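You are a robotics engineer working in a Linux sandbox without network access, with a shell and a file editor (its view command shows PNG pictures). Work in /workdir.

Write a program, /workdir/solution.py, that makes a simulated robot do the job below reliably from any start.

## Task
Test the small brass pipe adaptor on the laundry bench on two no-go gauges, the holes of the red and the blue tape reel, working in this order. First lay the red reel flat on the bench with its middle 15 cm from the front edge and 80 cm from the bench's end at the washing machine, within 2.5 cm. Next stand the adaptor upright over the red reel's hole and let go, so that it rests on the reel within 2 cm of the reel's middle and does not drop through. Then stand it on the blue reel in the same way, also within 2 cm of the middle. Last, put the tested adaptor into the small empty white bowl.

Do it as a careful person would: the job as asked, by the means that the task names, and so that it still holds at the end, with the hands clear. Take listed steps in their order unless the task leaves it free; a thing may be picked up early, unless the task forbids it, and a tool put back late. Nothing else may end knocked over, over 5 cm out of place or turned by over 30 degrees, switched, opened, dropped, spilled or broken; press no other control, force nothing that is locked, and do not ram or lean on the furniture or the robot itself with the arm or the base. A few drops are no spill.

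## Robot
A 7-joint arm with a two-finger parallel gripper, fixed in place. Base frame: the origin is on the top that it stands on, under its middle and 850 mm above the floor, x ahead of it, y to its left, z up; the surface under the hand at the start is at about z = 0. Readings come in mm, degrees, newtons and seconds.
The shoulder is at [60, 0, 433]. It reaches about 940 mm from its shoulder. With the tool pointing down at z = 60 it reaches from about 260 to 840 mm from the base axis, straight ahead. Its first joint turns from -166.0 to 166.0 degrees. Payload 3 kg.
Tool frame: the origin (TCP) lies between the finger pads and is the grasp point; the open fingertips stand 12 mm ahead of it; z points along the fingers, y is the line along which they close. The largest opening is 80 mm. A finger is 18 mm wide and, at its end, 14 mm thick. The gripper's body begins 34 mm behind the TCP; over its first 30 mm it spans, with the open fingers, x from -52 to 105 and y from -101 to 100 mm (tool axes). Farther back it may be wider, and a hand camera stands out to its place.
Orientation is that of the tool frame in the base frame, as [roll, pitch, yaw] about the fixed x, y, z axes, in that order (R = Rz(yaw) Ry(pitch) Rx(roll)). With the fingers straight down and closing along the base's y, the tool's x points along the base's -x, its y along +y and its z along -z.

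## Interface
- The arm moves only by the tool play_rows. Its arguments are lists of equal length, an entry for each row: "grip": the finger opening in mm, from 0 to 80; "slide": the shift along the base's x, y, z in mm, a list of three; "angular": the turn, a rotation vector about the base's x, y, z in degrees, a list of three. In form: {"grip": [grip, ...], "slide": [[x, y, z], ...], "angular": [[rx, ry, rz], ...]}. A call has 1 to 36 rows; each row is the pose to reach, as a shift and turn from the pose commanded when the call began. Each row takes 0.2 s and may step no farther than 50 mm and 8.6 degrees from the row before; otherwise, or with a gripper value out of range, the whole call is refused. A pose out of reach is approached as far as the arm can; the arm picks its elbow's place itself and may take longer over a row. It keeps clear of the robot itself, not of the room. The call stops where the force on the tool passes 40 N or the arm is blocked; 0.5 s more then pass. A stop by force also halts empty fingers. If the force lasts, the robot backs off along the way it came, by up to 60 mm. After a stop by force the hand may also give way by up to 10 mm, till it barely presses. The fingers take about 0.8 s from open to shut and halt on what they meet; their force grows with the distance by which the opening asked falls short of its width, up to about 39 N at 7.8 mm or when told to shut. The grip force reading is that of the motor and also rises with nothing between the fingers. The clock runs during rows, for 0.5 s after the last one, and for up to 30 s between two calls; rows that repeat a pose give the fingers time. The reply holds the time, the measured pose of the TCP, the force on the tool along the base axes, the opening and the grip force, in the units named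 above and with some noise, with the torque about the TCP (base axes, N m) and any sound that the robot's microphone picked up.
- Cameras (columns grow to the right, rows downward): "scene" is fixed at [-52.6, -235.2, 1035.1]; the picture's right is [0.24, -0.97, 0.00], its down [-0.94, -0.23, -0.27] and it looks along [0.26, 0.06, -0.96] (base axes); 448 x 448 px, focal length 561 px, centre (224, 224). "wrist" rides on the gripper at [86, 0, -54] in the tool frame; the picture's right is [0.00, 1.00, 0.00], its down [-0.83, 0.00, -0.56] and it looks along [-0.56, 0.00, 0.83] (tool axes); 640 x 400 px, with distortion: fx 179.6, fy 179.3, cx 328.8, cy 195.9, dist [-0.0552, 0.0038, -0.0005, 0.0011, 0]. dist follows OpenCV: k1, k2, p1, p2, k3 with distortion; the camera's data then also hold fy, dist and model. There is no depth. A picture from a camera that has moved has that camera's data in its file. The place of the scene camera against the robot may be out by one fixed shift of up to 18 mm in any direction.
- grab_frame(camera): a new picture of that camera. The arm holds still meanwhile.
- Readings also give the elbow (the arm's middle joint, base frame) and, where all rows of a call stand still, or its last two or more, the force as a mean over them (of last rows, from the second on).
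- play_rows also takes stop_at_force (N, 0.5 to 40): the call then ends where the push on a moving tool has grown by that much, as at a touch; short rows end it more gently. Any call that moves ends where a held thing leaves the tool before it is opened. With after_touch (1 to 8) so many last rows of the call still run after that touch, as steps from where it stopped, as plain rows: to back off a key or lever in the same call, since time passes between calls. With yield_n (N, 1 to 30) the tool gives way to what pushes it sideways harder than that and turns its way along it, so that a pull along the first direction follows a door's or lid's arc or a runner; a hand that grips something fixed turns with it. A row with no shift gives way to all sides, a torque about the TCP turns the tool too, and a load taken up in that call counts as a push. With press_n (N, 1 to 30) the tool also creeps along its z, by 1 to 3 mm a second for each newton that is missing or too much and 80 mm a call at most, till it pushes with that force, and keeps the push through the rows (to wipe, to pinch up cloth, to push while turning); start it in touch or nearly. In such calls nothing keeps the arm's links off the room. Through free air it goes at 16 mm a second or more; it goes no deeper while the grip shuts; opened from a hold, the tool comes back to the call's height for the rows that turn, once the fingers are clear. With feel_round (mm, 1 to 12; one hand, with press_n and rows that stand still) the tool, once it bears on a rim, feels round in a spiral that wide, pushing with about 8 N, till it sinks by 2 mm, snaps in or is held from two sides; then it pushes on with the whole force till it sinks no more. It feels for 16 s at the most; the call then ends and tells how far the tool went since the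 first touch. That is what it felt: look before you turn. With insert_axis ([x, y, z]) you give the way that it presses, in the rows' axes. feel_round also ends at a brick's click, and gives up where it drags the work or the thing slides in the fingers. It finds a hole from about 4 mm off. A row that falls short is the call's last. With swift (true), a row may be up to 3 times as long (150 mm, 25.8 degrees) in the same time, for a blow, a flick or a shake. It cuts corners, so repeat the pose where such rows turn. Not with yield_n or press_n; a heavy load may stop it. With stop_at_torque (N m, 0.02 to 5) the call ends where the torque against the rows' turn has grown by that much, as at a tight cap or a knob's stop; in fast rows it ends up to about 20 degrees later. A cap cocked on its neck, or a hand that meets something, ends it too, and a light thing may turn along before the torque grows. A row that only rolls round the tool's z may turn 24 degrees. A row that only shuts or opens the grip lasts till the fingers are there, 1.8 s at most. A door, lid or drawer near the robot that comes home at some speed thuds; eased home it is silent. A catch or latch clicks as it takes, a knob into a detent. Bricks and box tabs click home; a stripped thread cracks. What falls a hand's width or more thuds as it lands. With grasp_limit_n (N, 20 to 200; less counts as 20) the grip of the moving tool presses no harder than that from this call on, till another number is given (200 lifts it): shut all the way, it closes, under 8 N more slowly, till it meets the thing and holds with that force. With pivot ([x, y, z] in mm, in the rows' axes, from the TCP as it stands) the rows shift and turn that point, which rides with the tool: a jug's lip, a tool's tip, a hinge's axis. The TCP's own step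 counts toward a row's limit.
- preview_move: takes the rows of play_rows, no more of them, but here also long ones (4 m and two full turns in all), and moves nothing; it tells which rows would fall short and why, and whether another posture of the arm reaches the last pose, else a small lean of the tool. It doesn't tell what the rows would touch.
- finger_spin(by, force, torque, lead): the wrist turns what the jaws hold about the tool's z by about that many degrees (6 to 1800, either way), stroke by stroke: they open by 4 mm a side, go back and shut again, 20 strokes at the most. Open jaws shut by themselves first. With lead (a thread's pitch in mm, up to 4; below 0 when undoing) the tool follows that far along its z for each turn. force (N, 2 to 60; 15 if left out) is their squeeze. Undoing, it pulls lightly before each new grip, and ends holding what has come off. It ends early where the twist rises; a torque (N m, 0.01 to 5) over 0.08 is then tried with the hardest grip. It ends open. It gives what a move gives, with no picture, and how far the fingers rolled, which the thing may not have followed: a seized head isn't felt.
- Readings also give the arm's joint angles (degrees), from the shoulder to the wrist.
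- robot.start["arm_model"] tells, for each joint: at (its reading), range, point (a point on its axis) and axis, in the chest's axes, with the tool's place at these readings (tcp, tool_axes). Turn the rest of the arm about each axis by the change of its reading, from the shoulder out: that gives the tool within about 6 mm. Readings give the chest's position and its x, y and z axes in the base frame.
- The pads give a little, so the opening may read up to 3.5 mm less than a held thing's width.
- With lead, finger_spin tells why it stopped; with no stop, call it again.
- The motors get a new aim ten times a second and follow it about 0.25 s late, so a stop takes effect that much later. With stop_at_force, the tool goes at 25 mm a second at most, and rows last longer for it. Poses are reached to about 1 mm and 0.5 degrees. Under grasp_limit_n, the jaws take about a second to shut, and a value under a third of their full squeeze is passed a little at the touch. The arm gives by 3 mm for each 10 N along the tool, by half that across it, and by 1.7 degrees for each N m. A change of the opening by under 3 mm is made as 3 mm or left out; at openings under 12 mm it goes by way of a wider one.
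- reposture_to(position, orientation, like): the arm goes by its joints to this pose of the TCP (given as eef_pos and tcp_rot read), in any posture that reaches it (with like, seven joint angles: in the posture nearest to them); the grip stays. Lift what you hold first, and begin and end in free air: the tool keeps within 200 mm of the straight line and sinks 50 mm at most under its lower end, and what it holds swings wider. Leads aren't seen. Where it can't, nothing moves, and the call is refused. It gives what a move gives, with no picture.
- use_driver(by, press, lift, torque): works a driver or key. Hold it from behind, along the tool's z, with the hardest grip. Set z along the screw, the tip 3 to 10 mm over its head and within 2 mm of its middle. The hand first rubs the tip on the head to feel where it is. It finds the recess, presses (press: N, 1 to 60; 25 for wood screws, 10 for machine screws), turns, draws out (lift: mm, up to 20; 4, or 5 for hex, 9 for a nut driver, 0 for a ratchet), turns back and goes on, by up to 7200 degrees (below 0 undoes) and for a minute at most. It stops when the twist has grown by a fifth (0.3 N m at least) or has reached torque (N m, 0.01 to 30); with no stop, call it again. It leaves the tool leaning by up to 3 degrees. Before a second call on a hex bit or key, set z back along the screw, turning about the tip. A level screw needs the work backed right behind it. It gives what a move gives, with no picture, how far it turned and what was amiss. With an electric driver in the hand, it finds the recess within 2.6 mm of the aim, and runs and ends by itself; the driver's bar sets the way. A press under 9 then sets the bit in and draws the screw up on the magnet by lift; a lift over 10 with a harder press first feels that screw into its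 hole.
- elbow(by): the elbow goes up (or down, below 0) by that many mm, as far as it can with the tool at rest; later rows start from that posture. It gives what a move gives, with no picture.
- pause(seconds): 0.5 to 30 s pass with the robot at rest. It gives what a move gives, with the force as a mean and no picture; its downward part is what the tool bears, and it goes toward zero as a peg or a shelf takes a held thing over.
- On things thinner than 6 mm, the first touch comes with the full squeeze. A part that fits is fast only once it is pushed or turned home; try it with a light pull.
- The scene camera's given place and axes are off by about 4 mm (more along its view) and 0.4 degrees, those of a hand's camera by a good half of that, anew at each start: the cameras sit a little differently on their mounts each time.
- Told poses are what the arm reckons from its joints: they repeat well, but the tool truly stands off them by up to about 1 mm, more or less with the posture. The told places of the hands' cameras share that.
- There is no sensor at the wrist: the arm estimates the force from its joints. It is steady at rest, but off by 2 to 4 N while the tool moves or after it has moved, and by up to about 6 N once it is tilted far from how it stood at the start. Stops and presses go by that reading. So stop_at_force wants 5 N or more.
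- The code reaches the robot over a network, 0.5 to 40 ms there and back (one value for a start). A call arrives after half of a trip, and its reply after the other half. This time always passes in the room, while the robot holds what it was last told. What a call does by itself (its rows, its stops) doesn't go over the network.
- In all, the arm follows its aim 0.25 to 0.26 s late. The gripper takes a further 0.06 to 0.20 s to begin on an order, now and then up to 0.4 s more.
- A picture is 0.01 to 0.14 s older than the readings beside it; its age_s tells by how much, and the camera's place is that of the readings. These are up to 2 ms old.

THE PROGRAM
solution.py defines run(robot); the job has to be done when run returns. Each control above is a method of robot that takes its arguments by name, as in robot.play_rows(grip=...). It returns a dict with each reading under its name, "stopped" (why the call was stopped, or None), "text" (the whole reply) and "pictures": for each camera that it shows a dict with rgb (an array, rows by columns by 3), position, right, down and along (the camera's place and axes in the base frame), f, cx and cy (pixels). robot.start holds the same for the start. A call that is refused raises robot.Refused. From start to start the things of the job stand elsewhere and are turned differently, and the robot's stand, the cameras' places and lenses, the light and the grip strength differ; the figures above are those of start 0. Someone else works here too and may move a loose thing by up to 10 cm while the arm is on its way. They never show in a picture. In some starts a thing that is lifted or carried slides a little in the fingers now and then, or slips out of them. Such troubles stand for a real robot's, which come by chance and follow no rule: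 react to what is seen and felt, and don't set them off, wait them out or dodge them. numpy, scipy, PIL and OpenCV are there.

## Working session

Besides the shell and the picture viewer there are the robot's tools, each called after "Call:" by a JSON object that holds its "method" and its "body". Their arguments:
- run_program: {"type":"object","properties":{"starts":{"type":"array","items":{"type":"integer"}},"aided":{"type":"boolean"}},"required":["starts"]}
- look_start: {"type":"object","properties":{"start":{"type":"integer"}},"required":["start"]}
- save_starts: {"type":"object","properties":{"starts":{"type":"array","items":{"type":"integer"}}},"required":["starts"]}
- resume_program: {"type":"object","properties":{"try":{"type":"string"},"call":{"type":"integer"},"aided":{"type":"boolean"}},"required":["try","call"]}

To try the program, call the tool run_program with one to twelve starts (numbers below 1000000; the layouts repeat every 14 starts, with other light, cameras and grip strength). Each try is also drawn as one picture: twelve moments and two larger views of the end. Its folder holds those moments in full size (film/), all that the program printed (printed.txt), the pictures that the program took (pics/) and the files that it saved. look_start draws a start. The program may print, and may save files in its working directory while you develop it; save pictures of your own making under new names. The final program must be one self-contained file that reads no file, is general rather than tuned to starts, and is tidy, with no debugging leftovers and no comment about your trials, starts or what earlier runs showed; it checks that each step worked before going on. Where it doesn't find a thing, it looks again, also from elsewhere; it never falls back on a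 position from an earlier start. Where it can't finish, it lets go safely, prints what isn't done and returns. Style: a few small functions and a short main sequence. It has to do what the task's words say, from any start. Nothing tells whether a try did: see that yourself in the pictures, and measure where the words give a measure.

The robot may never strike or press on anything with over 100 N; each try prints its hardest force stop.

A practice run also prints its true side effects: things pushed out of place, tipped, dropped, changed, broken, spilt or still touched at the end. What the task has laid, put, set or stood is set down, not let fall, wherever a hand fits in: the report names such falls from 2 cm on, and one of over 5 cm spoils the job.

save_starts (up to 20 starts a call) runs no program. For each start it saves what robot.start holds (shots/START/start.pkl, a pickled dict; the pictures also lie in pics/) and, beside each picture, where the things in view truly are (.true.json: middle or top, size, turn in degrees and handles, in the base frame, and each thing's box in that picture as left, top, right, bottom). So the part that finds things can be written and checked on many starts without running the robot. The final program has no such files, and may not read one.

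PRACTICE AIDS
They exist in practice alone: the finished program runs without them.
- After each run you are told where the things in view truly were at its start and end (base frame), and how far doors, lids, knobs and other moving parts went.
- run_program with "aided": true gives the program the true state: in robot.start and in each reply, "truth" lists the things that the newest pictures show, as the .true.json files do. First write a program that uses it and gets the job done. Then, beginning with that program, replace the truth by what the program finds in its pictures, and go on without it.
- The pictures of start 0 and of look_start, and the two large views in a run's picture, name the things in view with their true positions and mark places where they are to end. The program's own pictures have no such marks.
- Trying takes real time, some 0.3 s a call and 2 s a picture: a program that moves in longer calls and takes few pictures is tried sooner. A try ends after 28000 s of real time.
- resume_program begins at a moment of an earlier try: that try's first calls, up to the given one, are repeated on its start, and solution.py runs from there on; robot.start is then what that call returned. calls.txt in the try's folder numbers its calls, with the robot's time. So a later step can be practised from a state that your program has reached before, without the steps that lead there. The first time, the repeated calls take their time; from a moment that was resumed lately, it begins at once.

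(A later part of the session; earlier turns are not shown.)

View /workdir/pics/a.png

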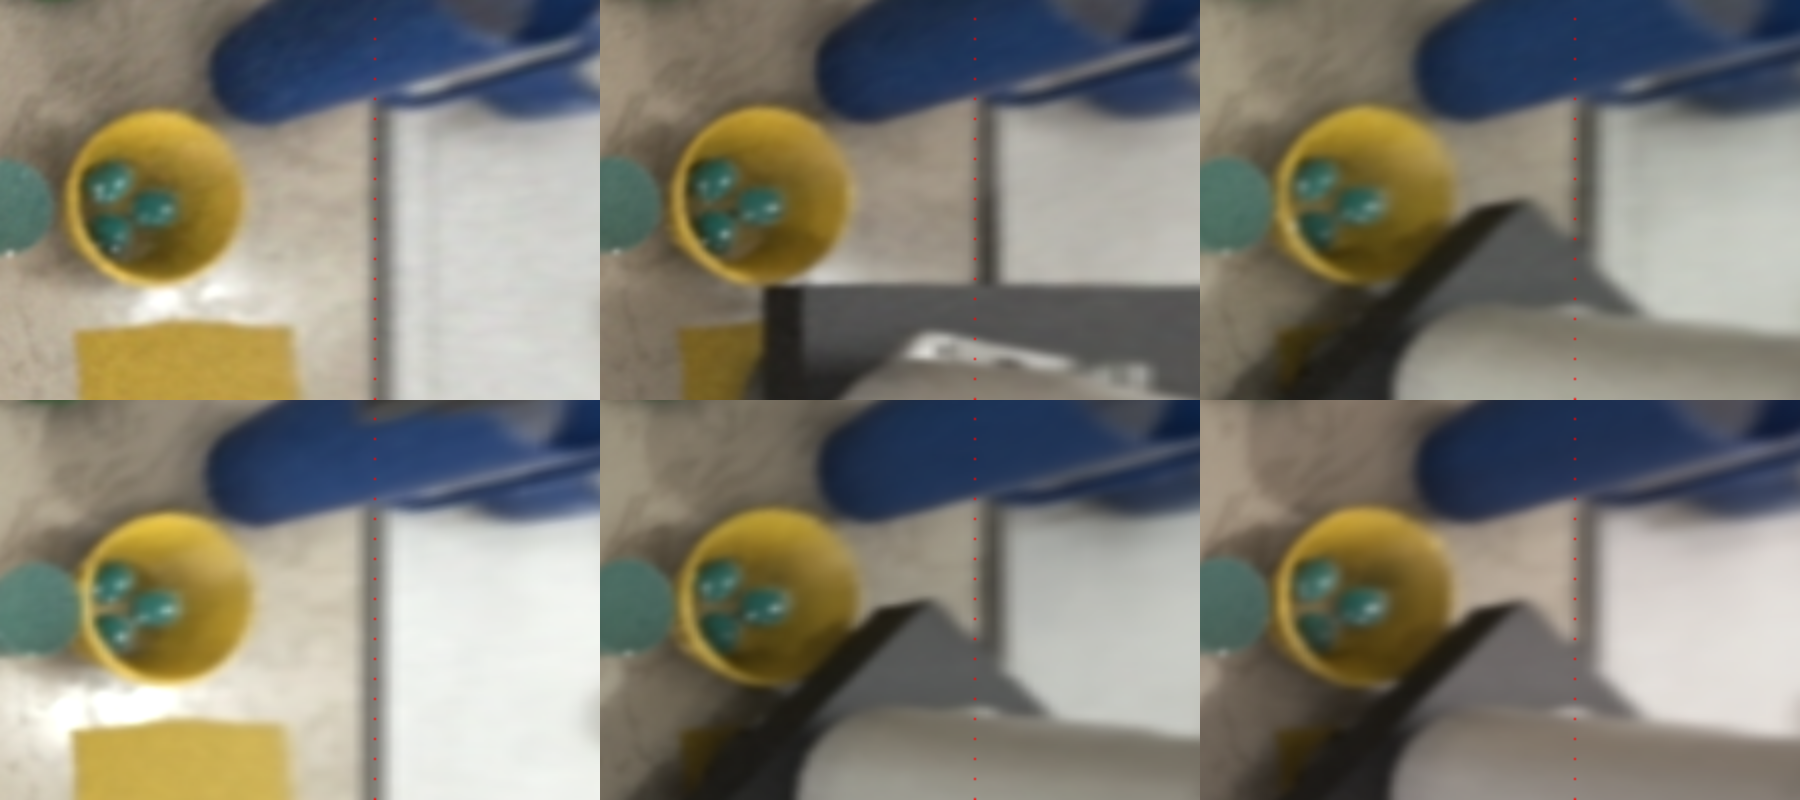

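```bash
cd /workdir && cat core.py
```

```text
"""Lays the red reel at its place, stands the adaptor on both reels and puts it into the white bowl.

Lengths are in mm and angles in degrees, in the base frame. The hand's heading is the bearing in
which its camera looks; a positive tilt raises the camera's side.
"""
from collections import namedtuple
from itertools import product

import cv2
import numpy as np
from scipy.optimize import least_squares
from scipy.spatial.distance import cdist
from scipy.spatial.transform import Rotation

RED, BLUE, ADAPTOR, BOWL = "red reel", "blue reel", "adaptor", "bowl"
FROM_FRONT, FROM_END = 150, 800
REEL_HEIGHT, RIM_HEIGHT, RIM_RADIUS = 15, 64, 72
# The adaptor tips on the hole's edge when it is nearly, but not quite, centred. This far from the
# middle its axis is still over the hole and its foot has a firm seat.
OFF_MIDDLE = 9

# rings: (radius, level) about the centre; hang: height of the TCP over the foot of the held thing.
Shape = namedtuple("Shape", "rings half_height hang width opening")
REEL = Shape([(27, -7.5), (27, 7.5)], 7.5, 14, 54, 80)
SHAPES = {RED: REEL, BLUE: REEL, ADAPTOR: Shape([(10.5, -17), (14.6, -4), (14.6, 4), (10.5, 17)], 17, 35.5, 21, 50)}
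Sighting = namedtuple("Sighting", "misfit centre outline")

UP = np.array([0.0, 0.0, 1.0])
SHOULDER = np.array([60.0, 0.0, 433.0])
CIRCLE = np.array([[np.cos(a), np.sin(a)] for a in np.radians(np.arange(0, 360, 15))])
FINGER_ROW, HAND_ROW = 243, 320
LOOK_HEIGHT, CARRY_GAP = 125, 42
HAND = ([(x, y, -34) for x in (-31, 31) for y in range(-100, 101, 20)]
        + [(x, y, z) for x, z in ((-52, -54), (-52, -92), (-45, -140), (75, -47), (105, -47)) for y in (-20, 0, 20)])


class Setback(Exception):
    """Something didn't go as planned; the step can be tried again."""


# Geometry

def unit(bearing):
    return np.array([np.cos(np.radians(bearing)), np.sin(np.radians(bearing)), 0.0])


def bearing_of(vector):
    return np.degrees(np.arctan2(vector[1], vector[0]))


def apart(a, b):
    return np.linalg.norm((a - b)[..., :2], axis=-1)


def at_height(point, height):
    return np.array([point[0], point[1], height], float)


def lean_of(axis):
    return np.degrees(np.arccos(axis[2]))


def level_grid(origin, bearing, xs, ys):
    """Points on a level plane: columns run along the bearing, rows to its left."""
    return origin + xs[None, :, None] * unit(bearing) + ys[:, None, None] * unit(bearing + 90)


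def tool_axes(heading, tilt):
    return Rotation.from_euler("ZY", [heading, tilt + 180], degrees=True)


def outward(point):
    return bearing_of(point - SHOULDER)


def wrist_heading(heading, point):
    """The same heading, counted within the wrist's range at this point."""
    return outward(point) + (heading - outward(point) + 135) % 360 - 135


def reaching_tilt(point):
    """The tilt that brings a very near or far point into reach, with the camera on the outer side."""
    return np.interp(apart(point, SHOULDER), [170, 320, 750, 883], [-30, 0, 0, 35])


def posture(position, heading, tilt):
    """Joint angles for a pose with the arm in one upright plane, elbow up."""
    upper, fore = 326.6, 392.8
    lean = -tilt * np.cos(np.radians(heading - outward(position)))
    c, s, _ = unit(lean)
    out, up = apart(position, SHOULDER) - 88 * c - 207 * s, position[2] - SHOULDER[2] - 88 * s + 207 * c
    span = np.clip(np.hypot(out, up), 214, 718)
    elbow = np.degrees(np.arccos((upper ** 2 + fore ** 2 - span ** 2) / (2 * upper * fore)))
    shoulder = np.degrees(np.arccos((upper ** 2 + span ** 2 - fore ** 2) / (2 * upper * span)))
    q2, q4 = np.degrees(np.arctan2(out, up)) - shoulder - 14.6, 206.8 - elbow
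    return np.array([outward(position), q2, 0, q4, 0, 180 - q2 - q4 - lean, outward(position) - heading])


# Pictures

def project(pic, points):
    """Pixels (column, row) of points."""
    offset = points - pic["position"]
    depth = np.maximum(offset @ pic["along"], 1.0)
    x, y = offset @ pic["right"] / depth, offset @ pic["down"] / depth
    k1, k2, p1, p2, k3 = pic.get("dist", np.zeros(5))
    r2 = x * x + y * y
    gain = 1 + r2 * (k1 + r2 * (k2 + r2 * k3))
    u = x * gain + 2 * p1 * x * y + p2 * (r2 + 2 * x * x)
    v = y * gain + 2 * p2 * x * y + p1 * (r2 + 2 * y * y)
    return np.stack([pic["f"] * u + pic["cx"] - 0.5, pic.get("fy", pic["f"]) * v + pic["cy"] - 0.5], -1)


def unproject(pic, pixel, height):
    """The point at this height that is seen at the pixel."""
    lens = np.array([[pic["f"], 0, pic["cx"]], [0, pic.get("fy", pic["f"]), pic["cy"]], [0, 0, 1]])
    x, y = cv2.undistortPoints(np.array([[pixel]]) + 0.5, lens, np.array(pic.get("dist", np.zeros(5))))[0, 0]
    ray = np.array([x, y, 1.0]) @ [pic["right"], pic["down"], pic["along"]]
    return pic["position"] + ray * (height - pic["position"][2]) / min(ray[2], -1e-3)


def log_colours(pic):
    return np.log(cv2.GaussianBlur(pic["rgb"].astype(np.float32), (0, 0), 0.6) + 6)


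def sample(pic, grid, last_row=FINGER_ROW):
    """Logarithm of the colours at a grid of points; NaN where the picture doesn't show them."""
    colours = log_colours(pic)
    if "dist" in pic:
        colours[last_row:] = np.nan
    pixels = np.clip(project(pic, grid), -9, 9999).astype(np.float32)
    return cv2.remap(colours, pixels, None, cv2.INTER_LINEAR, borderValue=[np.nan] * 3)


def tints(colours, pic, near):
    """How much redder and bluer the colours are than the bench round a point."""
    span = np.arange(-200, 201, 10.0)
    bench = sample(pic, level_grid(at_height(near, 0), 0, span, span)).reshape(-1, 3)
    bench = bench[np.isfinite(bench[:, 0])]
    if len(bench) < 200:
        bench = log_colours(pic)[:FINGER_ROW].reshape(-1, 3)
    excess = colours - colours[..., 1:2] - np.median(bench - bench[:, 1:2], 0)
    return excess[..., 0], excess[..., 2]


def outlines(pic, name, near):
    """The patches that have a thing's colour, each as its extents in the CIRCLE directions."""
    red, blue = tints(log_colours(pic), pic, near)
    mask = {RED: (red > 0.27) & (blue > -0.12),
            BLUE: (blue > 0.3) & (red < -0.12),
            ADAPTOR: (blue < -0.29) & (red > 0.04)}[name]
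    mask = cv2.morphologyEx(mask.astype(np.uint8), cv2.MORPH_CLOSE, np.ones((3, 3), np.uint8))
    contours = cv2.findContours(mask, cv2.RETR_EXTERNAL, cv2.CHAIN_APPROX_NONE)[0]
    return [(c[:, 0] @ CIRCLE.T).max(0) + 0.5 for c in contours if cv2.contourArea(c) >= 12]


def mismatch(pic, outline, name, centre, axis=UP):
    """By how many mm an outline exceeds that of the thing in this pose, direction by direction."""
    side = np.cross(axis, [0.53, 0.6, 0.6])
    side /= np.linalg.norm(side)
    disc = CIRCLE @ [side, np.cross(axis, side)]
    points = centre + np.concatenate([radius * disc + level * axis for radius, level in SHAPES[name].rings])
    scale = max((centre - pic["position"]) @ pic["along"], 50) / pic["f"]
    return (outline - (project(pic, points) @ CIRCLE.T).max(0)) * scale


def spot(pic, name, near, radius, foot=0):
    """Sightings of a thing that stands at the height foot round a point, the best first."""
    if name == BOWL:
        return spot_bowl(pic, near, radius)
    height, found = foot + SHAPES[name].half_height, []
    for outline in outlines(pic, name, near):
        guess = unproject(pic, 2 * outline @ CIRCLE / len(CIRCLE), height)
        if apart(guess, near) < radius:
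            fit = least_squares(lambda xy: mismatch(pic, outline, name, at_height(xy, height)), guess[:2], loss="soft_l1")
            found.append(Sighting(np.abs(fit.fun).mean(), at_height(fit.x, height), outline))
    return sorted((s for s in found if s.misfit < 4.5), key=lambda s: s.misfit)


def spot_bowl(pic, near, radius):
    """The best white disc of the rim's size, as a list of at most one sighting."""
    span = np.arange(-radius - 80, radius + 81, 2.0)
    grid = level_grid(at_height(near, RIM_HEIGHT), 0, span, span)
    red, blue = tints(sample(pic, grid, HAND_ROW), pic, near)
    white = cv2.GaussianBlur(blue - red, (0, 0), 1.5)
    slope = np.nan_to_num(np.gradient(white))
    slope /= np.hypot(*slope) + 0.005
    y, x = np.mgrid[-80:81:2.0, -80:81:2.0]
    r = np.hypot(x, y) + 1e-6
    ring, disc = np.exp(-((r - RIM_RADIUS) / 2.5) ** 2), r < RIM_RADIUS
    roundness = -sum(cv2.filter2D(s, -1, ring * d / r / ring.sum()) for s, d in zip(slope, (y, x)))
    filled = cv2.filter2D(np.float32(np.abs(white - 0.2) < 0.17), -1, disc / disc.sum())
    score = (roundness * (filled > 0.6))[40:-40, 40:-40]
    row, column = np.unravel_index(score.argmax(), score.shape)
    return [Sighting(1 - score.max(), grid[row + 40, column + 40], None)] if score.max() > 0.45 else []


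def adaptor_pose(pics, near):
    """Centre and axis of the adaptor from two pictures, or None."""
    def axis_of(p):
        return Rotation.from_rotvec([p[3], p[4], 0]).apply(UP)

    def errors(p, pair):
        margin = p[5]
        excess = [mismatch(pic, s.outline, ADAPTOR, p[:3], axis_of(p)) - margin for pic, s in zip(pics, pair)]
        return np.append(excess, margin)

    leans = [np.zeros(3)] + [1.4 * unit(bearing) for bearing in (0, 45, 90, 135)]
    pairs = product(*(spot(pic, ADAPTOR, near, 160)[:3] for pic in pics))
    fits = [least_squares(errors, np.r_[a.centre, lean], loss="soft_l1", x_scale=[1, 1, 1, .05, .05, 1], args=[(a, b)])
            for a, b in pairs if apart(a.centre, b.centre) < 35 for lean in leans]
    best = min((fit for fit in fits if 4 < fit.x[2] < 45), key=lambda fit: fit.cost, default=None)
    if best is None or np.abs(best.fun).mean() > 1.6:
        return None
    return best.x[:3], axis_of(best.x) * np.copysign(1, axis_of(best.x)[2])


def edge_votes(pic, grid):
    """For each column of the grid: how sharply and evenly the picture turns darker and greyer across it."""
    def step(values, width):
        return cv2.filter2D(values, -1, np.r_[np.ones(width), 0, -np.ones(width)][None] / width)

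    colours = sample(pic, grid)
    darker, greyer = step(colours[..., 1], 3), step(colours @ np.float32([-1, 2, -1]), 5)
    votes = np.clip(darker / 0.08, -1, 1) + np.clip(greyer / 0.03, -1, 1)
    votes -= np.maximum((np.roll(votes, 8, 1) + np.roll(votes, -8, 1)) / 2, 0)
    cluttered = cv2.dilate(np.uint8((np.abs(greyer) > 0.12) | (np.abs(darker) > 0.4)), np.ones((1, 21), np.uint8))
    votes *= 1 - cluttered
    return np.nansum(votes, 0) / (np.isfinite(votes).sum(0) + 30)


def front_edge(pics, inside):
    """A point of the bench's front edge and the bearing that leads out over it, or None."""
    across, along = np.arange(10, 400, 2.0), np.arange(-450, 451, 5.0)

    def line(bearing):
        score = np.mean([edge_votes(pic, level_grid(inside, bearing, across, along)) for pic in pics], 0)
        return score.max(), bearing, across[score.argmax()]

    lines = [line(bearing) for bearing in np.arange(0, 360, 2.0)]
    score, bearing, distance = max(map(line, max(lines)[1] + np.arange(-2, 2, 0.1)))
    rival = max(other for other, way, _ in lines if unit(way) @ unit(bearing) < 0.97)
    return (inside + distance * unit(bearing), bearing) if score > 2 * rival else None


def washer_end(pic, middle, bearing):
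    """How far along the bearing the bench ends in a dark gap before a white top, or None."""
    def ahead(values, distance):
        return np.roll(values, -distance // 2, -1)

    along = np.arange(0, 1400, 2.0)
    colours = sample(pic, level_grid(middle, bearing, along, np.arange(-300, 300, 4.0)), HAND_ROW)
    red, blue = tints(colours, pic, pic["position"])
    light, white, beige = colours[..., 1], blue - red, (np.hypot(red, blue) < 0.07).mean(0)
    depth = np.minimum(ahead(light, -20), ahead(light, 28) - 0.1) - light
    gap = (depth > 0.15) & (np.abs(ahead(white, -20)) < 0.13)
    for beyond in (28, 50):
        gap &= ahead(light, beyond) > ahead(light, -20)
        gap &= np.abs(ahead(white, beyond) - ahead(white, -20) - 0.16) < 0.12
    bench_goes_on = np.mean([ahead(beige, beyond) for beyond in range(30, 200, 10)], 0) > 0.3
    score = np.where(gap, np.sqrt(np.abs(depth)), 0).sum(0) * ~bench_goes_on
    half_gap = 6
    return along[score.argmax()] - half_gap if score.max() > 11 else None


# Motion

class Arm:
    """Moves the hand, and keeps its commanded pose and what it holds."""

    def __init__(self, robot):
        self.robot, self.opening, self.held = robot, 80, None
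        self.adopt(robot.start)

    def adopt(self, reading):
        self.position = np.array(reading["eef_pos"], float)
        self.axes = Rotation.from_euler("xyz", reading["tcp_rot"], degrees=True)
        x_axis, y_axis, _ = self.axes.as_matrix().T
        self.heading = wrist_heading(bearing_of(y_axis) - 90, self.position)
        self.tilt = np.degrees(np.arcsin(x_axis[2]))

    def arrive(self, reading, position, heading, tilt):
        """Takes note of a move's end and tells whether it got all the way."""
        self.position, self.heading, self.tilt, self.axes = position, heading, tilt, tool_axes(heading, tilt)
        reached = not reading["stopped"] and np.linalg.norm(position - reading["eef_pos"]) < 4
        if not reached:
            self.adopt(reading)
        if self.held and reading["width"] < SHAPES[self.held].width - 10:
            lost, self.held = self.held, None
            raise Setback(f"the {lost} slipped out of the fingers")
        return reached

    def glide(self, position, heading=None, tilt=None, step=30, **guard):
        """Moves in a straight line; without a force guard, a stop is a setback."""
        start = np.r_[self.position, self.heading, self.tilt]
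        end = np.r_[position, self.heading if heading is None else heading, self.tilt if tilt is None else tilt]
        way = end - start
        if np.abs(way).max() < 0.5:
            return True
        if abs(way[3]) > 120:
            halfway = start + way / 2
            self.glide(halfway[:3], *halfway[3:])
            return self.glide(position, heading, tilt)
        count = int(min(35, np.ceil(max(np.linalg.norm(way[:3]) / step, np.linalg.norm(way[3:]) / 7))))
        rows = np.outer(np.r_[1:count + 1, count] / count, way)
        turns = [(tool_axes(*(start + row)[3:]) * self.axes.inv()).as_rotvec(degrees=True).tolist() for row in rows]
        reading = self.robot.play_rows(grip=[self.opening] * len(rows), slide=rows[:, :3].tolist(), angular=turns, **guard)
        reached = self.arrive(reading, end[:3], *end[3:])
        if reading["stopped"] and not guard:
            raise Setback(f"a move was stopped: {reading['stopped']}")
        return reached

    def swing(self, position, heading, tilt):
        """Moves by the joints, so that the elbow stays over the line from the shoulder to the hand."""
        try:
            reading = self.robot.reposture_to(position=position.tolist(), like=posture(position, heading, tilt).tolist(),
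                                              orientation=tool_axes(heading, tilt).as_euler("xyz", degrees=True).tolist())
        except self.robot.Refused:
            self.glide(position, heading, tilt)
< truncated lines 321-337 >
...rows(grip=[opening], slide=[[0, 0, 0]], angular=[[0, 0, 0]])["width"]

    def grasp(self, name):
        if not -5 < self.jaws(0) - SHAPES[name].width < 12:
            self.jaws(SHAPES[name].opening)
            raise Setback(f"the fingers missed the {name}")
        self.held = name

    def release(self, opening):
        """Opens, and draws the fingers back along their own line."""
        self.held = None
        self.jaws(opening)
        self.glide(self.position + 30 * (self.axes.apply(-UP) if self.tilt > 40 else UP), step=10)
        self.rise(LOOK_HEIGHT)


class Job:
    """What is known of the bench and the things on it, and the ways to handle them."""

    def __init__(self, robot):
        self.robot, self.arm = robot, Arm(robot)
        self.picture = robot.start["pictures"]["scene"]
        aim = unproject(self.picture, np.array([self.picture["cx"], self.picture["cy"]], float), 0)
        sightings = {name: spot(self.picture, name, aim, 600) for name in (RED, BLUE, BOWL, ADAPTOR)}
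        self.places = {name: seen[0].centre for name, seen in sightings.items() if seen}
        self.hub = at_height(np.mean([self.places[n] for n in (RED, BLUE) if n in self.places] or [aim], 0), 0)
        span = np.arange(-600, 601, 6.0)
        self.cells = level_grid(self.hub, 0, span, span)
        self.taken = np.zeros(self.cells.shape[:2], bool)
        self.adaptor_axis, self.edge, self.front, self.goal = UP, None, None, None

    # Getting about

    def inward(self, point):
        return (self.edge - point) @ unit(self.front)

    def safe_height(self, target):
        if not self.arm.held:
            return LOOK_HEIGHT
        path = np.linspace(self.arm.position, target, 30)
        over_bowl = apart(path, self.places[BOWL]).min() < RIM_RADIUS + 60
        return SHAPES[self.arm.held].hang + (RIM_HEIGHT + 18 if over_bowl else CARRY_GAP)

    def travel(self, target, heading, tilt):
        """Goes to the target, or to the lowest safe height over it."""
        arm = self.arm
        by_joints = not arm.held and (abs(heading - arm.heading) > 100 or max(arm.position[2], target[2]) > 290)
        height = 170 if by_joints else self.safe_height(target)
        arm.rise(height)
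        (arm.swing if by_joints else arm.glide)(at_height(target, max(target[2], height)), heading, tilt)

    def crowding(self, position, heading, tilt, opening, ignore=0):
        """How near the hand in this pose comes to the bowl and to anything farther off than ignore."""
        fingers = [(x, side * (opening / 2 + y), z) for x in (-9, 0, 9) for side in (-1, 1)
                   for y, z in ((0, 12), (14, 12), (27, -22))]
        points = position + tool_axes(heading, tilt).apply(HAND + fingers + [(0, 0, 30)])
        things = self.cells[self.taken & (self.inward(self.cells) > 0) & (apart(self.cells, position) > ignore)]
        near_things = np.clip(1 - cdist(points[:, :2], things[:, :2]).min(1, initial=99) / 20, 0, 1)
        near_bowl = np.clip(1 - (apart(points, self.places[BOWL]) - RIM_RADIUS) / 30, 0, 1)
        risk = np.interp(points[:, 2], [35, 45, 90, 110], [1, 0.04, 0.04, 0])
        return risk @ near_things ** 2 + (points[:, 2] < RIM_HEIGHT + 14) @ near_bowl ** 2

    def free_heading(self, position, tilt, opening):
        turns = range(-90, 201, 10) if abs(tilt) < 3 else [180]
        return outward(position) + min(turns, key=lambda turn: 0.003 * abs(turn - 180) + self.crowding(
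            position, outward(position) + turn, tilt, opening, ignore=38))

    # Looking

    def snap(self):
        """Takes a picture with the hand's camera; with an empty hand, notes which cells are taken."""
        pic = self.picture = self.robot.grab_frame(camera="wrist")["pictures"]["wrist"]
        if not self.arm.held:
            red, blue = tints(sample(pic, self.cells), pic, self.arm.position)
            seen = np.isfinite(red) & (apart(self.cells, pic["position"]) < 1.3 * pic["position"][2])
            self.taken[seen] = np.hypot(red, blue)[seen] > 0.24
        return pic

    def look(self, point, height=LOOK_HEIGHT, short=35, aside=0):
        """Pictures a point from above, with the hand short of it and never deep in over the bench."""
        reach = np.clip(apart(point, SHOULDER) - short, 230 if height <= LOOK_HEIGHT else 330, 840)
        position = at_height(SHOULDER + reach * unit(outward(point) + np.degrees(aside / reach)), height)
        position += max(self.inward(position) - 330, 0) * unit(self.front)
        self.travel(position, outward(position) + 180, reaching_tilt(position))
        self.arm.glide(at_height(position, max(height, self.safe_height(position))))
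        return self.snap()

    def measure(self, name, guess):
        """The thing's centre as seen from over a guessed place, or None."""
        if name == ADAPTOR:
            pose = adaptor_pose([self.look(guess, short=15, aside=aside) for aside in (-75, 75)], guess)
            centre, self.adaptor_axis = pose or (None, UP)
            return centre
        low = self.arm.held and name != BOWL
        seen = spot(self.look(guess, 0 if low else LOOK_HEIGHT), name, guess, 160)
        return seen[0].centre if seen else None

    def guesses(self, name):
        """Where a thing may be: where it was last seen, then what ever wider looks show."""
        def pictures():
            yield self.picture
            yield self.robot.grab_frame(camera="scene")["pictures"]["scene"]
            for shift in (0, -200, 200, -400, 400):
                yield self.look(self.edge - 170 * unit(self.front) + shift * unit(self.front + 90), 260)

        if name in self.places:
            yield self.places[name]
        for pic in pictures():
            yield from [s.centre for s in spot(pic, name, self.hub, 600) if -10 < self.inward(s.centre) < 360][:2]

    def locate(self, name):
        for guess in self.guesses(name):
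            centre = self.measure(name, guess)
            if centre is not None and apart(centre, guess) > 30:
                centre = self.measure(name, centre)
            if centre is not None:
                self.places[name] = centre
                return centre
        raise Setback(f"the {name} is nowhere to be seen")

    def find_front_edge(self):
        pics, heading = [], outward(self.hub)
        for shift, height in ((0, 300), (-80, 240), (60, 180), (150, 260)):
            self.arm.swing(self.hub + shift * unit(heading) + height * UP, heading, 0)
            pics.append(self.snap())
            edge = len(pics) > 1 and front_edge(pics, self.hub)
            if edge:
                return edge
        raise Setback("the bench's front edge is nowhere to be seen")

    def find_goal(self):
        """Looks along the bench for the washing machine and measures out the red reel's place."""
        for side, (depth, height) in product((90, -90), ((260, 390), (290, 360), (200, 390))):
            bearing = self.front + side
            row = [self.edge - depth * unit(self.front) + shift * unit(bearing) for shift in range(-200, 200, 20)]
            position = at_height([p for p in row if 330 < apart(p, SHOULDER) < 670][-1], height)
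            self.travel(position, wrist_heading(bearing, position), -10)
            end = washer_end(self.snap(), self.edge - 300 * unit(self.front), bearing)
            if end is not None:
                return self.edge - FROM_FRONT * unit(self.front) + (end - FROM_END) * unit(bearing)
        raise Setback("the bench's end at the washing machine is nowhere to be seen")

    # Handling

    def take(self, name, position, heading, tilt, foot=None):
        """Grasps at a position; given the height of its foot, a last look corrects the thing's place."""
        self.travel(position, heading, tilt)
        self.arm.jaws(SHAPES[name].opening)
        self.arm.glide(position + 40 * UP)
        seen = spot(self.snap(), name, self.places[name], 20, foot or 0)
        if not seen:
            raise Setback(f"the {name} has been moved")
        if foot is not None:
            position = at_height(seen[0].centre, position[2])
            self.arm.glide(position + 40 * UP)
        self.arm.lower(position, slack=4)
        self.arm.grasp(name)

    def pick(self, name):
        """Grasps a standing thing from above; returns the tilt at which it hangs upright."""
        centre, shape = self.places[name], SHAPES[name]
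        foot = REEL_HEIGHT if centre[2] - shape.half_height > REEL_HEIGHT / 2 else 0
        tilt = reaching_tilt(centre)
        position = at_height(centre, foot + shape.hang + 0.12 * abs(tilt))
        self.take(name, position, self.free_heading(position, tilt, shape.opening), tilt, foot)
        return tilt

    def set_down(self, point, heading, tilt):
        """Lowers the held thing till it rests at the point, and lets go."""
        shape = SHAPES[self.arm.held]
        rest = point + shape.hang * UP
        self.travel(rest, heading, tilt)
        self.arm.lower(rest - 7 * UP, slack=18)
        self.arm.release(shape.opening)

    def set_aside(self, tilt):
        """Sets the held thing down on the nearest free patch of the bench."""
        shape, steep = SHAPES[self.arm.held], tilt > 25
        spots, turn = self.cells[::4, ::4].reshape(-1, 3), 0 if steep else 180
        reach = apart(spots, SHOULDER)
        spots = spots[(reach > 340) & (reach < (500 if steep else 740))
                      & (np.abs(self.inward(spots) - 160) < 100) & (apart(spots, self.goal) > 75)]
        best = min(spots, key=lambda p: 0.002 * apart(p, self.arm.position)
                   + self.crowding(p + shape.hang * UP, outward(p) + turn, tilt, shape.opening))
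        if steep:
            self.travel(best, outward(best), 0)
        self.set_down(best, outward(best) + turn, tilt)

    def stand_up_adaptor(self):
        """Takes a leaning or lying adaptor by its upper end and tips the hand till it stands."""
        centre, axis = self.places[ADAPTOR], self.adaptor_axis
        lean = lean_of(axis)
        tilt = -np.clip(lean - 65, 0, 15)
        grips = [(centre + 15 * end, wrist_heading(bearing_of(-end), centre)) for end in [axis, -axis][:1 + (lean > 70)]]
        position, heading = min(grips, key=lambda grip: (abs(grip[1] - outward(centre) - 45) > 155)
                                + self.crowding(*grip, tilt, 50, ignore=38))
        heading = np.clip(heading, outward(centre) - 110, outward(centre) + 200)
        self.take(ADAPTOR, at_height(position, max(position[2] + 1, 16)), heading, tilt)
        self.set_aside(min(lean + tilt, 65))
        self.locate(ADAPTOR)

    def pick_adaptor(self):
        for _ in range(3):
            if lean_of(self.adaptor_axis) < 18:
                return self.pick(ADAPTOR)
            self.stand_up_adaptor()
        raise Setback("the adaptor doesn't stand")

    def free_hand(self):
        if self.arm.held:
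            self.set_aside(0)
        self.arm.rise(LOOK_HEIGHT)
        if self.arm.opening < 50:
            self.arm.jaws(50)

    # The steps, each with its check

    def surveyed(self):
        return self.goal is not None and BOWL in self.places

    def survey(self):
        self.edge, self.front = self.find_front_edge()
        self.goal = self.find_goal()
        self.locate(BOWL)

    def reel_laid(self):
        return apart(self.locate(RED), self.goal) < 9

    def lay_reel(self):
        pic = self.look(self.goal)
        for name, room in ((BLUE, 58), (ADAPTOR, 48)):
            if spot(pic, name, self.goal, room):
                self.locate(name)
                self.set_aside(self.pick_adaptor() if name == ADAPTOR else self.pick(name))
                return
        tilt = self.pick(RED)
        self.set_down(self.goal, self.free_heading(self.goal + REEL.hang * UP, tilt, REEL.opening), tilt)
        self.places[RED] = self.goal

    def stands_on(self, reel):
        centre = self.locate(ADAPTOR)
        seen = spot(self.picture, reel, centre, 30)
        return bool(seen) and apart(centre, seen[0].centre) < 16 and lean_of(self.adaptor_axis) < 18

    def stand_on(self, reel):
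        tilt = self.pick_adaptor()
        middle = at_height(self.locate(reel), REEL_HEIGHT)
        sideways = self.arm.axes.apply([0, 1, 0])
        point = middle + (OFF_MIDDLE + self.held_offset()) * sideways
        self.set_down(point, self.arm.heading, tilt)
        self.places[ADAPTOR] = point
        self.robot.pause(seconds=1.5)

    def held_offset(self):
        """How far the hand's camera errs along the fingers' line, judged by the held adaptor."""
        centre = self.arm.position + self.arm.axes.apply([0, 0, 18])
        errors = [mismatch(self.picture, outline, ADAPTOR, centre) for outline in outlines(self.picture, ADAPTOR, centre)]
        best = min(errors, key=lambda error: np.abs(error).mean(), default=np.full(len(CIRCLE), 99))
        return (best[len(CIRCLE) // 2] - best[0]) / 2 if np.abs(best).mean() < 6 else 0

    def in_bowl(self):
        middle = self.locate(BOWL)
        return bool(spot(self.picture, ADAPTOR, middle, 52, foot=7))

    def put_in_bowl(self):
        """Reaches as deep into the bowl as its rim allows; a far bowl is entered aslant, short of its middle."""
        self.locate(ADAPTOR)
        self.pick_adaptor()
        middle = self.locate(BOWL)
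        reach, tilt = apart(middle, SHOULDER), reaching_tilt(middle)
        if reach > 920:
            raise Setback("the bowl is out of reach")
        short, height = (np.interp(reach, [170, 320, 750, 883, 913], values)
                         for values in ([-25, 0, 0, 25, 45], [55, 36, 36, 58, 80]))
        position = at_height(middle - short * unit(outward(middle)), height)
        self.travel(position, outward(middle) + 180, tilt)
        self.arm.lower(position, slack=18)
        self.arm.release(30)

    def achieve(self, done, act, *args):
        """Repeats an action till its check holds; tells whether it came to that."""
        for tries_left in range(7, -1, -1):
            try:
                self.free_hand()
                if done(*args):
                    return True
                if tries_left:
                    act(*args)
            except (Setback, self.robot.Refused) as setback:
                print("Setback:", setback)
        return False


def run(robot):
    job = Job(robot)
    steps = [("measure out the red reel's place", job.surveyed, job.survey),
             ("lay the red reel there", job.reel_laid, job.lay_reel),
             ("stand the adaptor on the red reel", job.stands_on, job.stand_on, RED),
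             ("stand the adaptor on the blue reel", job.stands_on, job.stand_on, BLUE),
             ("put the adaptor into the bowl", job.in_bowl, job.put_in_bowl),
             ("see that the red reel is still at its place", job.reel_laid, job.lay_reel)]
    while steps and job.achieve(*steps[0][1:]):
        print("Done:", steps.pop(0)[0])
    for words, *_ in steps:
        print("Not done:", words)
```

```bash
cd /workdir && cat hook.py ana.py show.sh; ls
```

```text
# ---- development hook
_run = run
def run(robot):
    import traceback
    np.set_printoptions(precision=1, suppress=True, linewidth=200)
    log = open('log.txt', 'w'); truth = {}; n = [0]
    KEYS = {'brass pipe fitting': 'A', 'small bowl': 'W'}
    def note(r):
        reels = 0
        for t in r.get('truth') or []:
            k = KEYS.get(t['name'])
            if 'reel' in t['name']: k = t['name']
            if k: truth[k] = (np.array(t['centre']), t.get('tilt'))
    class P:
        Refused = robot.Refused; start = robot.start
        def __getattr__(s, name):
            def call(**k):
                n[0] += 1
                try: r = getattr(robot, name)(**k)
                except robot.Refused as e:
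                    print(n[0], name, 'REFUSED', e, file=log); raise
                note(r)
                if name == 'grab_frame': print(n[0], 'pic', k['camera'], [(t['name'][:9], t['centre'], t.get('tilt')) for t in r.get('truth') or [] if t['name'] in KEYS or 'reel' in t['name']], file=log)
                else: print(n[0], name[:5], 't', r.get('time_s'), r['eef_pos'], r['tcp_rot'], 'w', r['width'], 'F', r['ft_force'], 'q3', r['joint angles'][2], r['stopped'] or '', file=log)
                log.flush(); return r
            return call
    def wrap(name):
        f = getattr(Job, name)
        def g(s, *a, **k):
            try: r = f(s, *a, **k)
            except Setback as e:
                print('   !', name, e, file=log); raise
            print('   >', name, *[np.round(x, 1) if not isinstance(x, str) and x is not None else x for x in a], '=', r, ('lean %.0f' % lean_of(s.adaptor_axis)) if name == 'measure' and a[0] == ADAPTOR else '', file=log); return r
        setattr(Job, name, g)
    for name in ('measure', 'find_goal', 'find_front_edge', 'held_offset', 'stands_on', 'in_bowl', 'reel_laid', 'free_heading', 'set_down', 'take'): wrap(name)
    try: _run(P())
    except Exception: traceback.print_exc()
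import sys,glob,re,ast,numpy as np
for d in sorted(glob.glob('runs/%s_*'%sys.argv[1]),key=lambda d:int(d.split('start')[1].split('_')[0])):
    L=open(d+'/log.txt').read().split('\n');T=[];out=[];le=[];pe=[];ze=[];pics=0
    for l in L:
        m=re.match(r'\d+ pic \w+ (.*)',l)
        if m: T=ast.literal_eval(m[1]);pics+=1;continue
        A=[t for t in T if t[0].startswith('brass')];R=[np.array(t[1]) for t in T if t[0].startswith('thread')]
        if 'find_front' in l: out.append('edge@%d'%pics)
        if 'find_goal' in l: out.append('goal@%d'%pics)
        m=re.search(r'measure adaptor .*= \[(.*)\] lean (\d+)',l)
        if m and A:
            e=np.array(m[1].split(),float)-A[0][1];le.append('%s/%s'%(m[2],A[0][2]));pe.append(np.hypot(*e[:2]));ze.append(e[2])
        if re.search(r'measure.*= None',l): out.append('miss:'+l.split()[2])
        if re.search(r'stands_on.*True',l) and A: out.append('off %.1f z%d'%(min(np.hypot(*(r-A[0][1])[:2]) for r in R),A[0][1][2]))
        if 'held_offset' in l: out.append('h%.1f'%float(l.split('=')[1]))
        if '!' in l or 'REFUSED' in l: out.append('['+l.strip()[:70]+']')
    print(d[5:],*out,'| lean',*le,*(['| xy<%.1f z %.1f..%.1f'%(max(pe),min(ze),max(ze))] if pe else []),'| q3<%d'%max(abs(float(x)) for x in re.findall(r'q3 (\S+)','\n'.join(L))[2:]))
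#!/bin/bash
# show.sh run from to
awk -v a=$2 -v b=$3 '/^[0-9]/{n=$1} n>=a && n<=b' runs/$1/log.txt | sed "s/('thread ta', /(/g; s/'small bow'/W/; s/'brass pip'/A/; s/\.0,/,/g; s/\.0\]/]/g; s/the force on the tool changed.*/touch/; s/play_ //" | cut -c1-230
ana.py
core.py
dev.py
hook.py
lay.py
mot.py
per.py
pics
runs
sheet.py
shots
show.sh
solution.py
start0
t1.py
t2.py
t3.py
t4.py
t5.py
t6.py
t7.py
t8.py
xlib.py
```

```bash
cd /workdir && sed -n 312,345p core.py; ./show.sh 012_start8 0 45 || ls runs
```

```text
    def swing(self, position, heading, tilt):
        """Moves by the joints, so that the elbow stays over the line from the shoulder to the hand."""
        try:
            reading = self.robot.reposture_to(position=position.tolist(), like=posture(position, heading, tilt).tolist(),
                                              orientation=tool_axes(heading, tilt).as_euler("xyz", degrees=True).tolist())
        except self.robot.Refused:
            self.glide(position, heading, tilt)
        else:
            self.arrive(reading, position, heading, tilt)

    def rise(self, height):
        self.glide(at_height(self.position, max(self.position[2], height)))

    def lower(self, position, slack):
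        """Goes slowly to a position or till it touches, which may be up to slack short of it."""
        for _ in range(2):
            self.glide(position, step=2.5 if self.held else 5, stop_at_force=7)
            if np.linalg.norm(self.position - position) < slack:
                return
        raise Setback("something is in the hand's way")

    def jaws(self, opening):
        self.opening = opening
        return self.robot.play_rows(grip=[opening], slide=[[0, 0, 0]], angular=[[0, 0, 0]])["width"]

    def grasp(self, name):
        if not -5 < self.jaws(0) - SHAPES[name].width < 12:
            self.jaws(SHAPES[name].opening)
            raise Setback(f"the fingers missed the {name}")
        self.held = name

    def release(self, opening):
        """Opens, and draws the fingers back along their own line."""
1 repos t 3.7 [39.5, -602.2, 299.5] [-179.9, -0.1, 88.2] w 80.0 F [0.3, -0.4, -0.5] q3 -2.0 
2 pic wrist [([29, -646, 8], 0), (A, [-8, -562, 17], 0), ([63, -569, 8], 0), (W, [24, -342, 33], 0)]
3 repos t 4.9 [41.6, -522.5, 240.6] [-179.9, 0, 88.3] w 80.0 F [1.7, 0.4, -0.2] q3 0.5 
4 pic wrist [([29, -646, 8], 0), (A, [-8, -562, 17], 0), ([63, -569, 8], 0), (W, [24, -342, 33], 0)]
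   > find_front_edge = (array([-146.9, -602.7,    0. ]), np.float64(180.0)) 
5 repos t 8.5 [113, -662.4, 389.9] [-180, 10.1, 90] w 80.0 F [1.1, -1.1, -1.2] q3 0.6 
6 pic wrist [([29, -646, 8], 0), (A, [-8, -562, 17], 0), ([63, -569, 8], 0), (W, [24, -342, 33], 0)]
   > find_goal = [   3.1 -466.7    0. ] 
7 repos t 14.3 [20.2, -301.3, 169.5] [-180, 3.3, -97.4] w 80.0 F [2.4, -1.2, 0.3] q3 3.1 
8 t 15.4 [20.1, -300.8, 125] [-180, 3.3, -97.4] w 80.0 F [1.7, -0.4, 0.1] q3 0.0 
9 pic wrist [([29, -646, 8], 0), (A, [-8, -562, 17], 0), ([63, -569, 8], 0), (W, [-23, -379, 33], 0)]
   > measure bowl [  15.9 -335.6   64. ] = None 
10 pic scene [([29, -646, 8], 0), (A, [-8, -562, 17], 0), ([63, -569, 8], 0), (W, [-32, -386, 33], 0)]
11 t 17.0 [-26.6, -340.9, 124.6] [180, 0.1, -103.9] w 80.0 F [0.2, 0.3, -0.8] q3 -0.3 
12 pic wrist [([29, -646, 8], 0), (A, [-8, -562, 17], 0), ([63, -569, 8], 0), (W, [-44, -396, 33], 0)]
   > measure bowl [ -34.9 -374.7   64. ] = [ -40.9 -396.7   64. ] 
13 t 19.7 [24.1, -607, 124.7] [179.9, -0.1, -93.4] w 80.0 F [2, -0.6, 0.4] q3 1.1 
14 pic wrist [([29, -646, 8], 0), (A, [-8, -562, 17], 0), ([63, -569, 8], 0), (W, [-44, -396, 33], 0)]
   > measure red reel [  21.7 -641.5    7.5] = [  32.1 -645.8    7.5] 
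   > reel_laid = False 
15 t 21.6 [7.1, -431.9, 125.6] [179.9, -0.2, -96.7] w 80.0 F [1.3, -0.6, -0.9] q3 0.7 
16 pic wrist [([29, -646, 8], 0), (A, [-8, -562, 17], 0), ([63, -569, 8], 0), (W, [-44, -396, 33], 0)]
   > free_heading [  32.1 -645.8   14. ] 0.0 80 = 87.5252870168355 
17 t 24.0 [32.8, -646.4, 124.8] [179.9, 0, -92.7] w 80.0 F [0.2, -0.9, -1] q3 1.4 
18 t 24.8 [32.5, -646.2, 124.8] [179.9, -0.1, -92.8] w 80.0 F [0.2, -1, -1] q3 1.4 
19 t 26.1 [32.7, -645.6, 54] [179.9, -0.1, -92.8] w 80.0 F [1.3, -0.2, 0.3] q3 1.4 
20 pic wrist [([29, -646, 8], 0), (A, [-8, -562, 17], 0), ([63, -569, 8], 0), (W, [-44, -396, 33], 0)]
21 t 27.0 [32.8, -647.8, 53.7] [179.9, -0.1, -92.8] w 80.0 F [1.4, 0.2, 0.5] q3 1.4 
22 t 29.3 [32.9, -647.9, 13.8] [179.9, -0.1, -92.8] w 80.0 F [-0.7, -0.1, -0.3] q3 1.4 
23 t 30.9 [32.4, -648, 13.8] [179.9, -0.1, -92.3] w 52.5 F [-0.2, 0.4, 0.1] q3 1.5 
   > take red reel [  32.1 -645.8   14. ] 87.5 0.0 0 = None 
   > free_heading [   3.1 -466.7   14. ] 0.0 80 = 103.04291769315628 
24 t 32.2 [32.8, -647.9, 95.9] [179.9, -0.1, -92.3] w 52.5 F [-0.1, -1.3, -1] q3 1.0 
25 t 34.3 [3.3, -466.6, 96.3] [-179.9, 0.1, -77.1] w 52.5 F [0.2, -0.9, -0.8] q3 4.2 
26 t 36.7 [3.4, -466.9, 79.7] [180, 0.1, -77.1] w 52.5 F [0.9, -1.5, -0.5] q3 4.8 stopped in row 9: touch
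27 t 37.8 [3.5, -467.3, 79.5] [180, 0.1, -77.1] w 52.5 F [0.7, -0.9, 0.5] q3 4.8 stopped in row 3: touch
   ! set_down something is in the hand's way
28 t 38.9 [2.6, -466.8, 95.7] [-179.9, 0.1, -77.2] w 52.5 F [0.7, 0.1, -1] q3 6.1 
29 t 40.8 [-81.6, -602.2, 95.8] [-179.9, 0, -102.9] w 52.5 F [1.6, 0, -0.8] q3 4.2 
30 t 48.0 [-81.5, -601.8, 14.6] [-179.9, 0, -102.8] w 52.5 F [1.5, 0.5, 0.5] q3 3.5 stopped in row 34: touch
31 t 49.4 [-81.4, -601.8, 14.5] [-179.9, 0, -102.8] w 79.4 F [1.4, 0.3, 0] q3 3.5 
32 t 50.7 [-81.2, -602, 44.9] [-179.9, 0, -102.8] w 79.4 F [0.6, -0.9, 0.1] q3 4.0 
33 t 52.0 [-81.2, -601.9, 125.2] [-179.9, 0, -102.8] w 79.4 F [1.4, -0.2, -1] q3 5.5 
   > set_down [ -80.9 -602.7    0. ] 76.8 0 = None 
34 t 53.5 [33.7, -611, 124.5] [-179.9, 0.1, -92.6] w 79.4 F [0.5, -0.6, -0.2] q3 8.0 
35 pic wrist [([-82, -600, 8], 0), (A, [-8, -562, 17], 0), ([63, -569, 8], 0), (W, [-44, -396, 33], 0)]
   > measure red reel [  32.1 -645.8    7.5] = [ -75.4 -602.     7.5] 
36 t 55.0 [-67.6, -567.9, 125.2] [179.7, -0.3, -103] w 79.4 F [1.5, 0.7, -0.8] q3 5.3 
37 pic wrist [([-82, -600, 8], 0), (A, [-8, -562, 17], 0), ([63, -569, 8], 0), (W, [-44, -396, 33], 0)]
   > measure red reel [ -75.4 -602.     7.5] = [ -78.  -600.9    7.5] 
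   > reel_laid = False 
38 t 56.9 [7.7, -432.1, 125.2] [179.8, 0.1, -97.3] w 79.4 F [0.1, -0.5, -0.2] q3 5.3 
39 pic wrist [([-82, -600, 8], 0), (A, [-8, -562, 17], 0), ([63, -569, 8], 0), (W, [-44, -396, 33], 0)]
   > free_heading [ -78.  -600.9   14. ] 0.0 80 = 77.0658036828053 
40 t 59.1 [-77.9, -601.4, 125] [179.9, 0.1, -103.2] w 79.4 F [0.1, 0.8, -0.2] q3 5.1 
41 t 59.8 [-77.8, -601.2, 125] [179.9, 0, -103.2] w 79.4 F [0.2, 0.8, -0.4] q3 5.1 
42 t 61.1 [-77.9, -600.5, 53.9] [179.9, 0, -103.2] w 79.4 F [1.4, -0.6, -0.1] q3 4.1 
43 pic wrist [([-82, -600, 8], 0), (A, [-8, -562, 17], 0), ([63, -569, 8], 0), (W, [-44, -396, 33], 0)]
44 t 62.1 [-77.8, -602.7, 54.2] [179.9, 0.1, -103.2] w 79.4 F [1.7, -0.8, -0.5] q3 4.1 
45 t 64.4 [-78, -602.7, 14.2] [179.9, 0.1, -103.2] w 79.4 F [1.6, 0.8, -1.1] q3 3.7 
```

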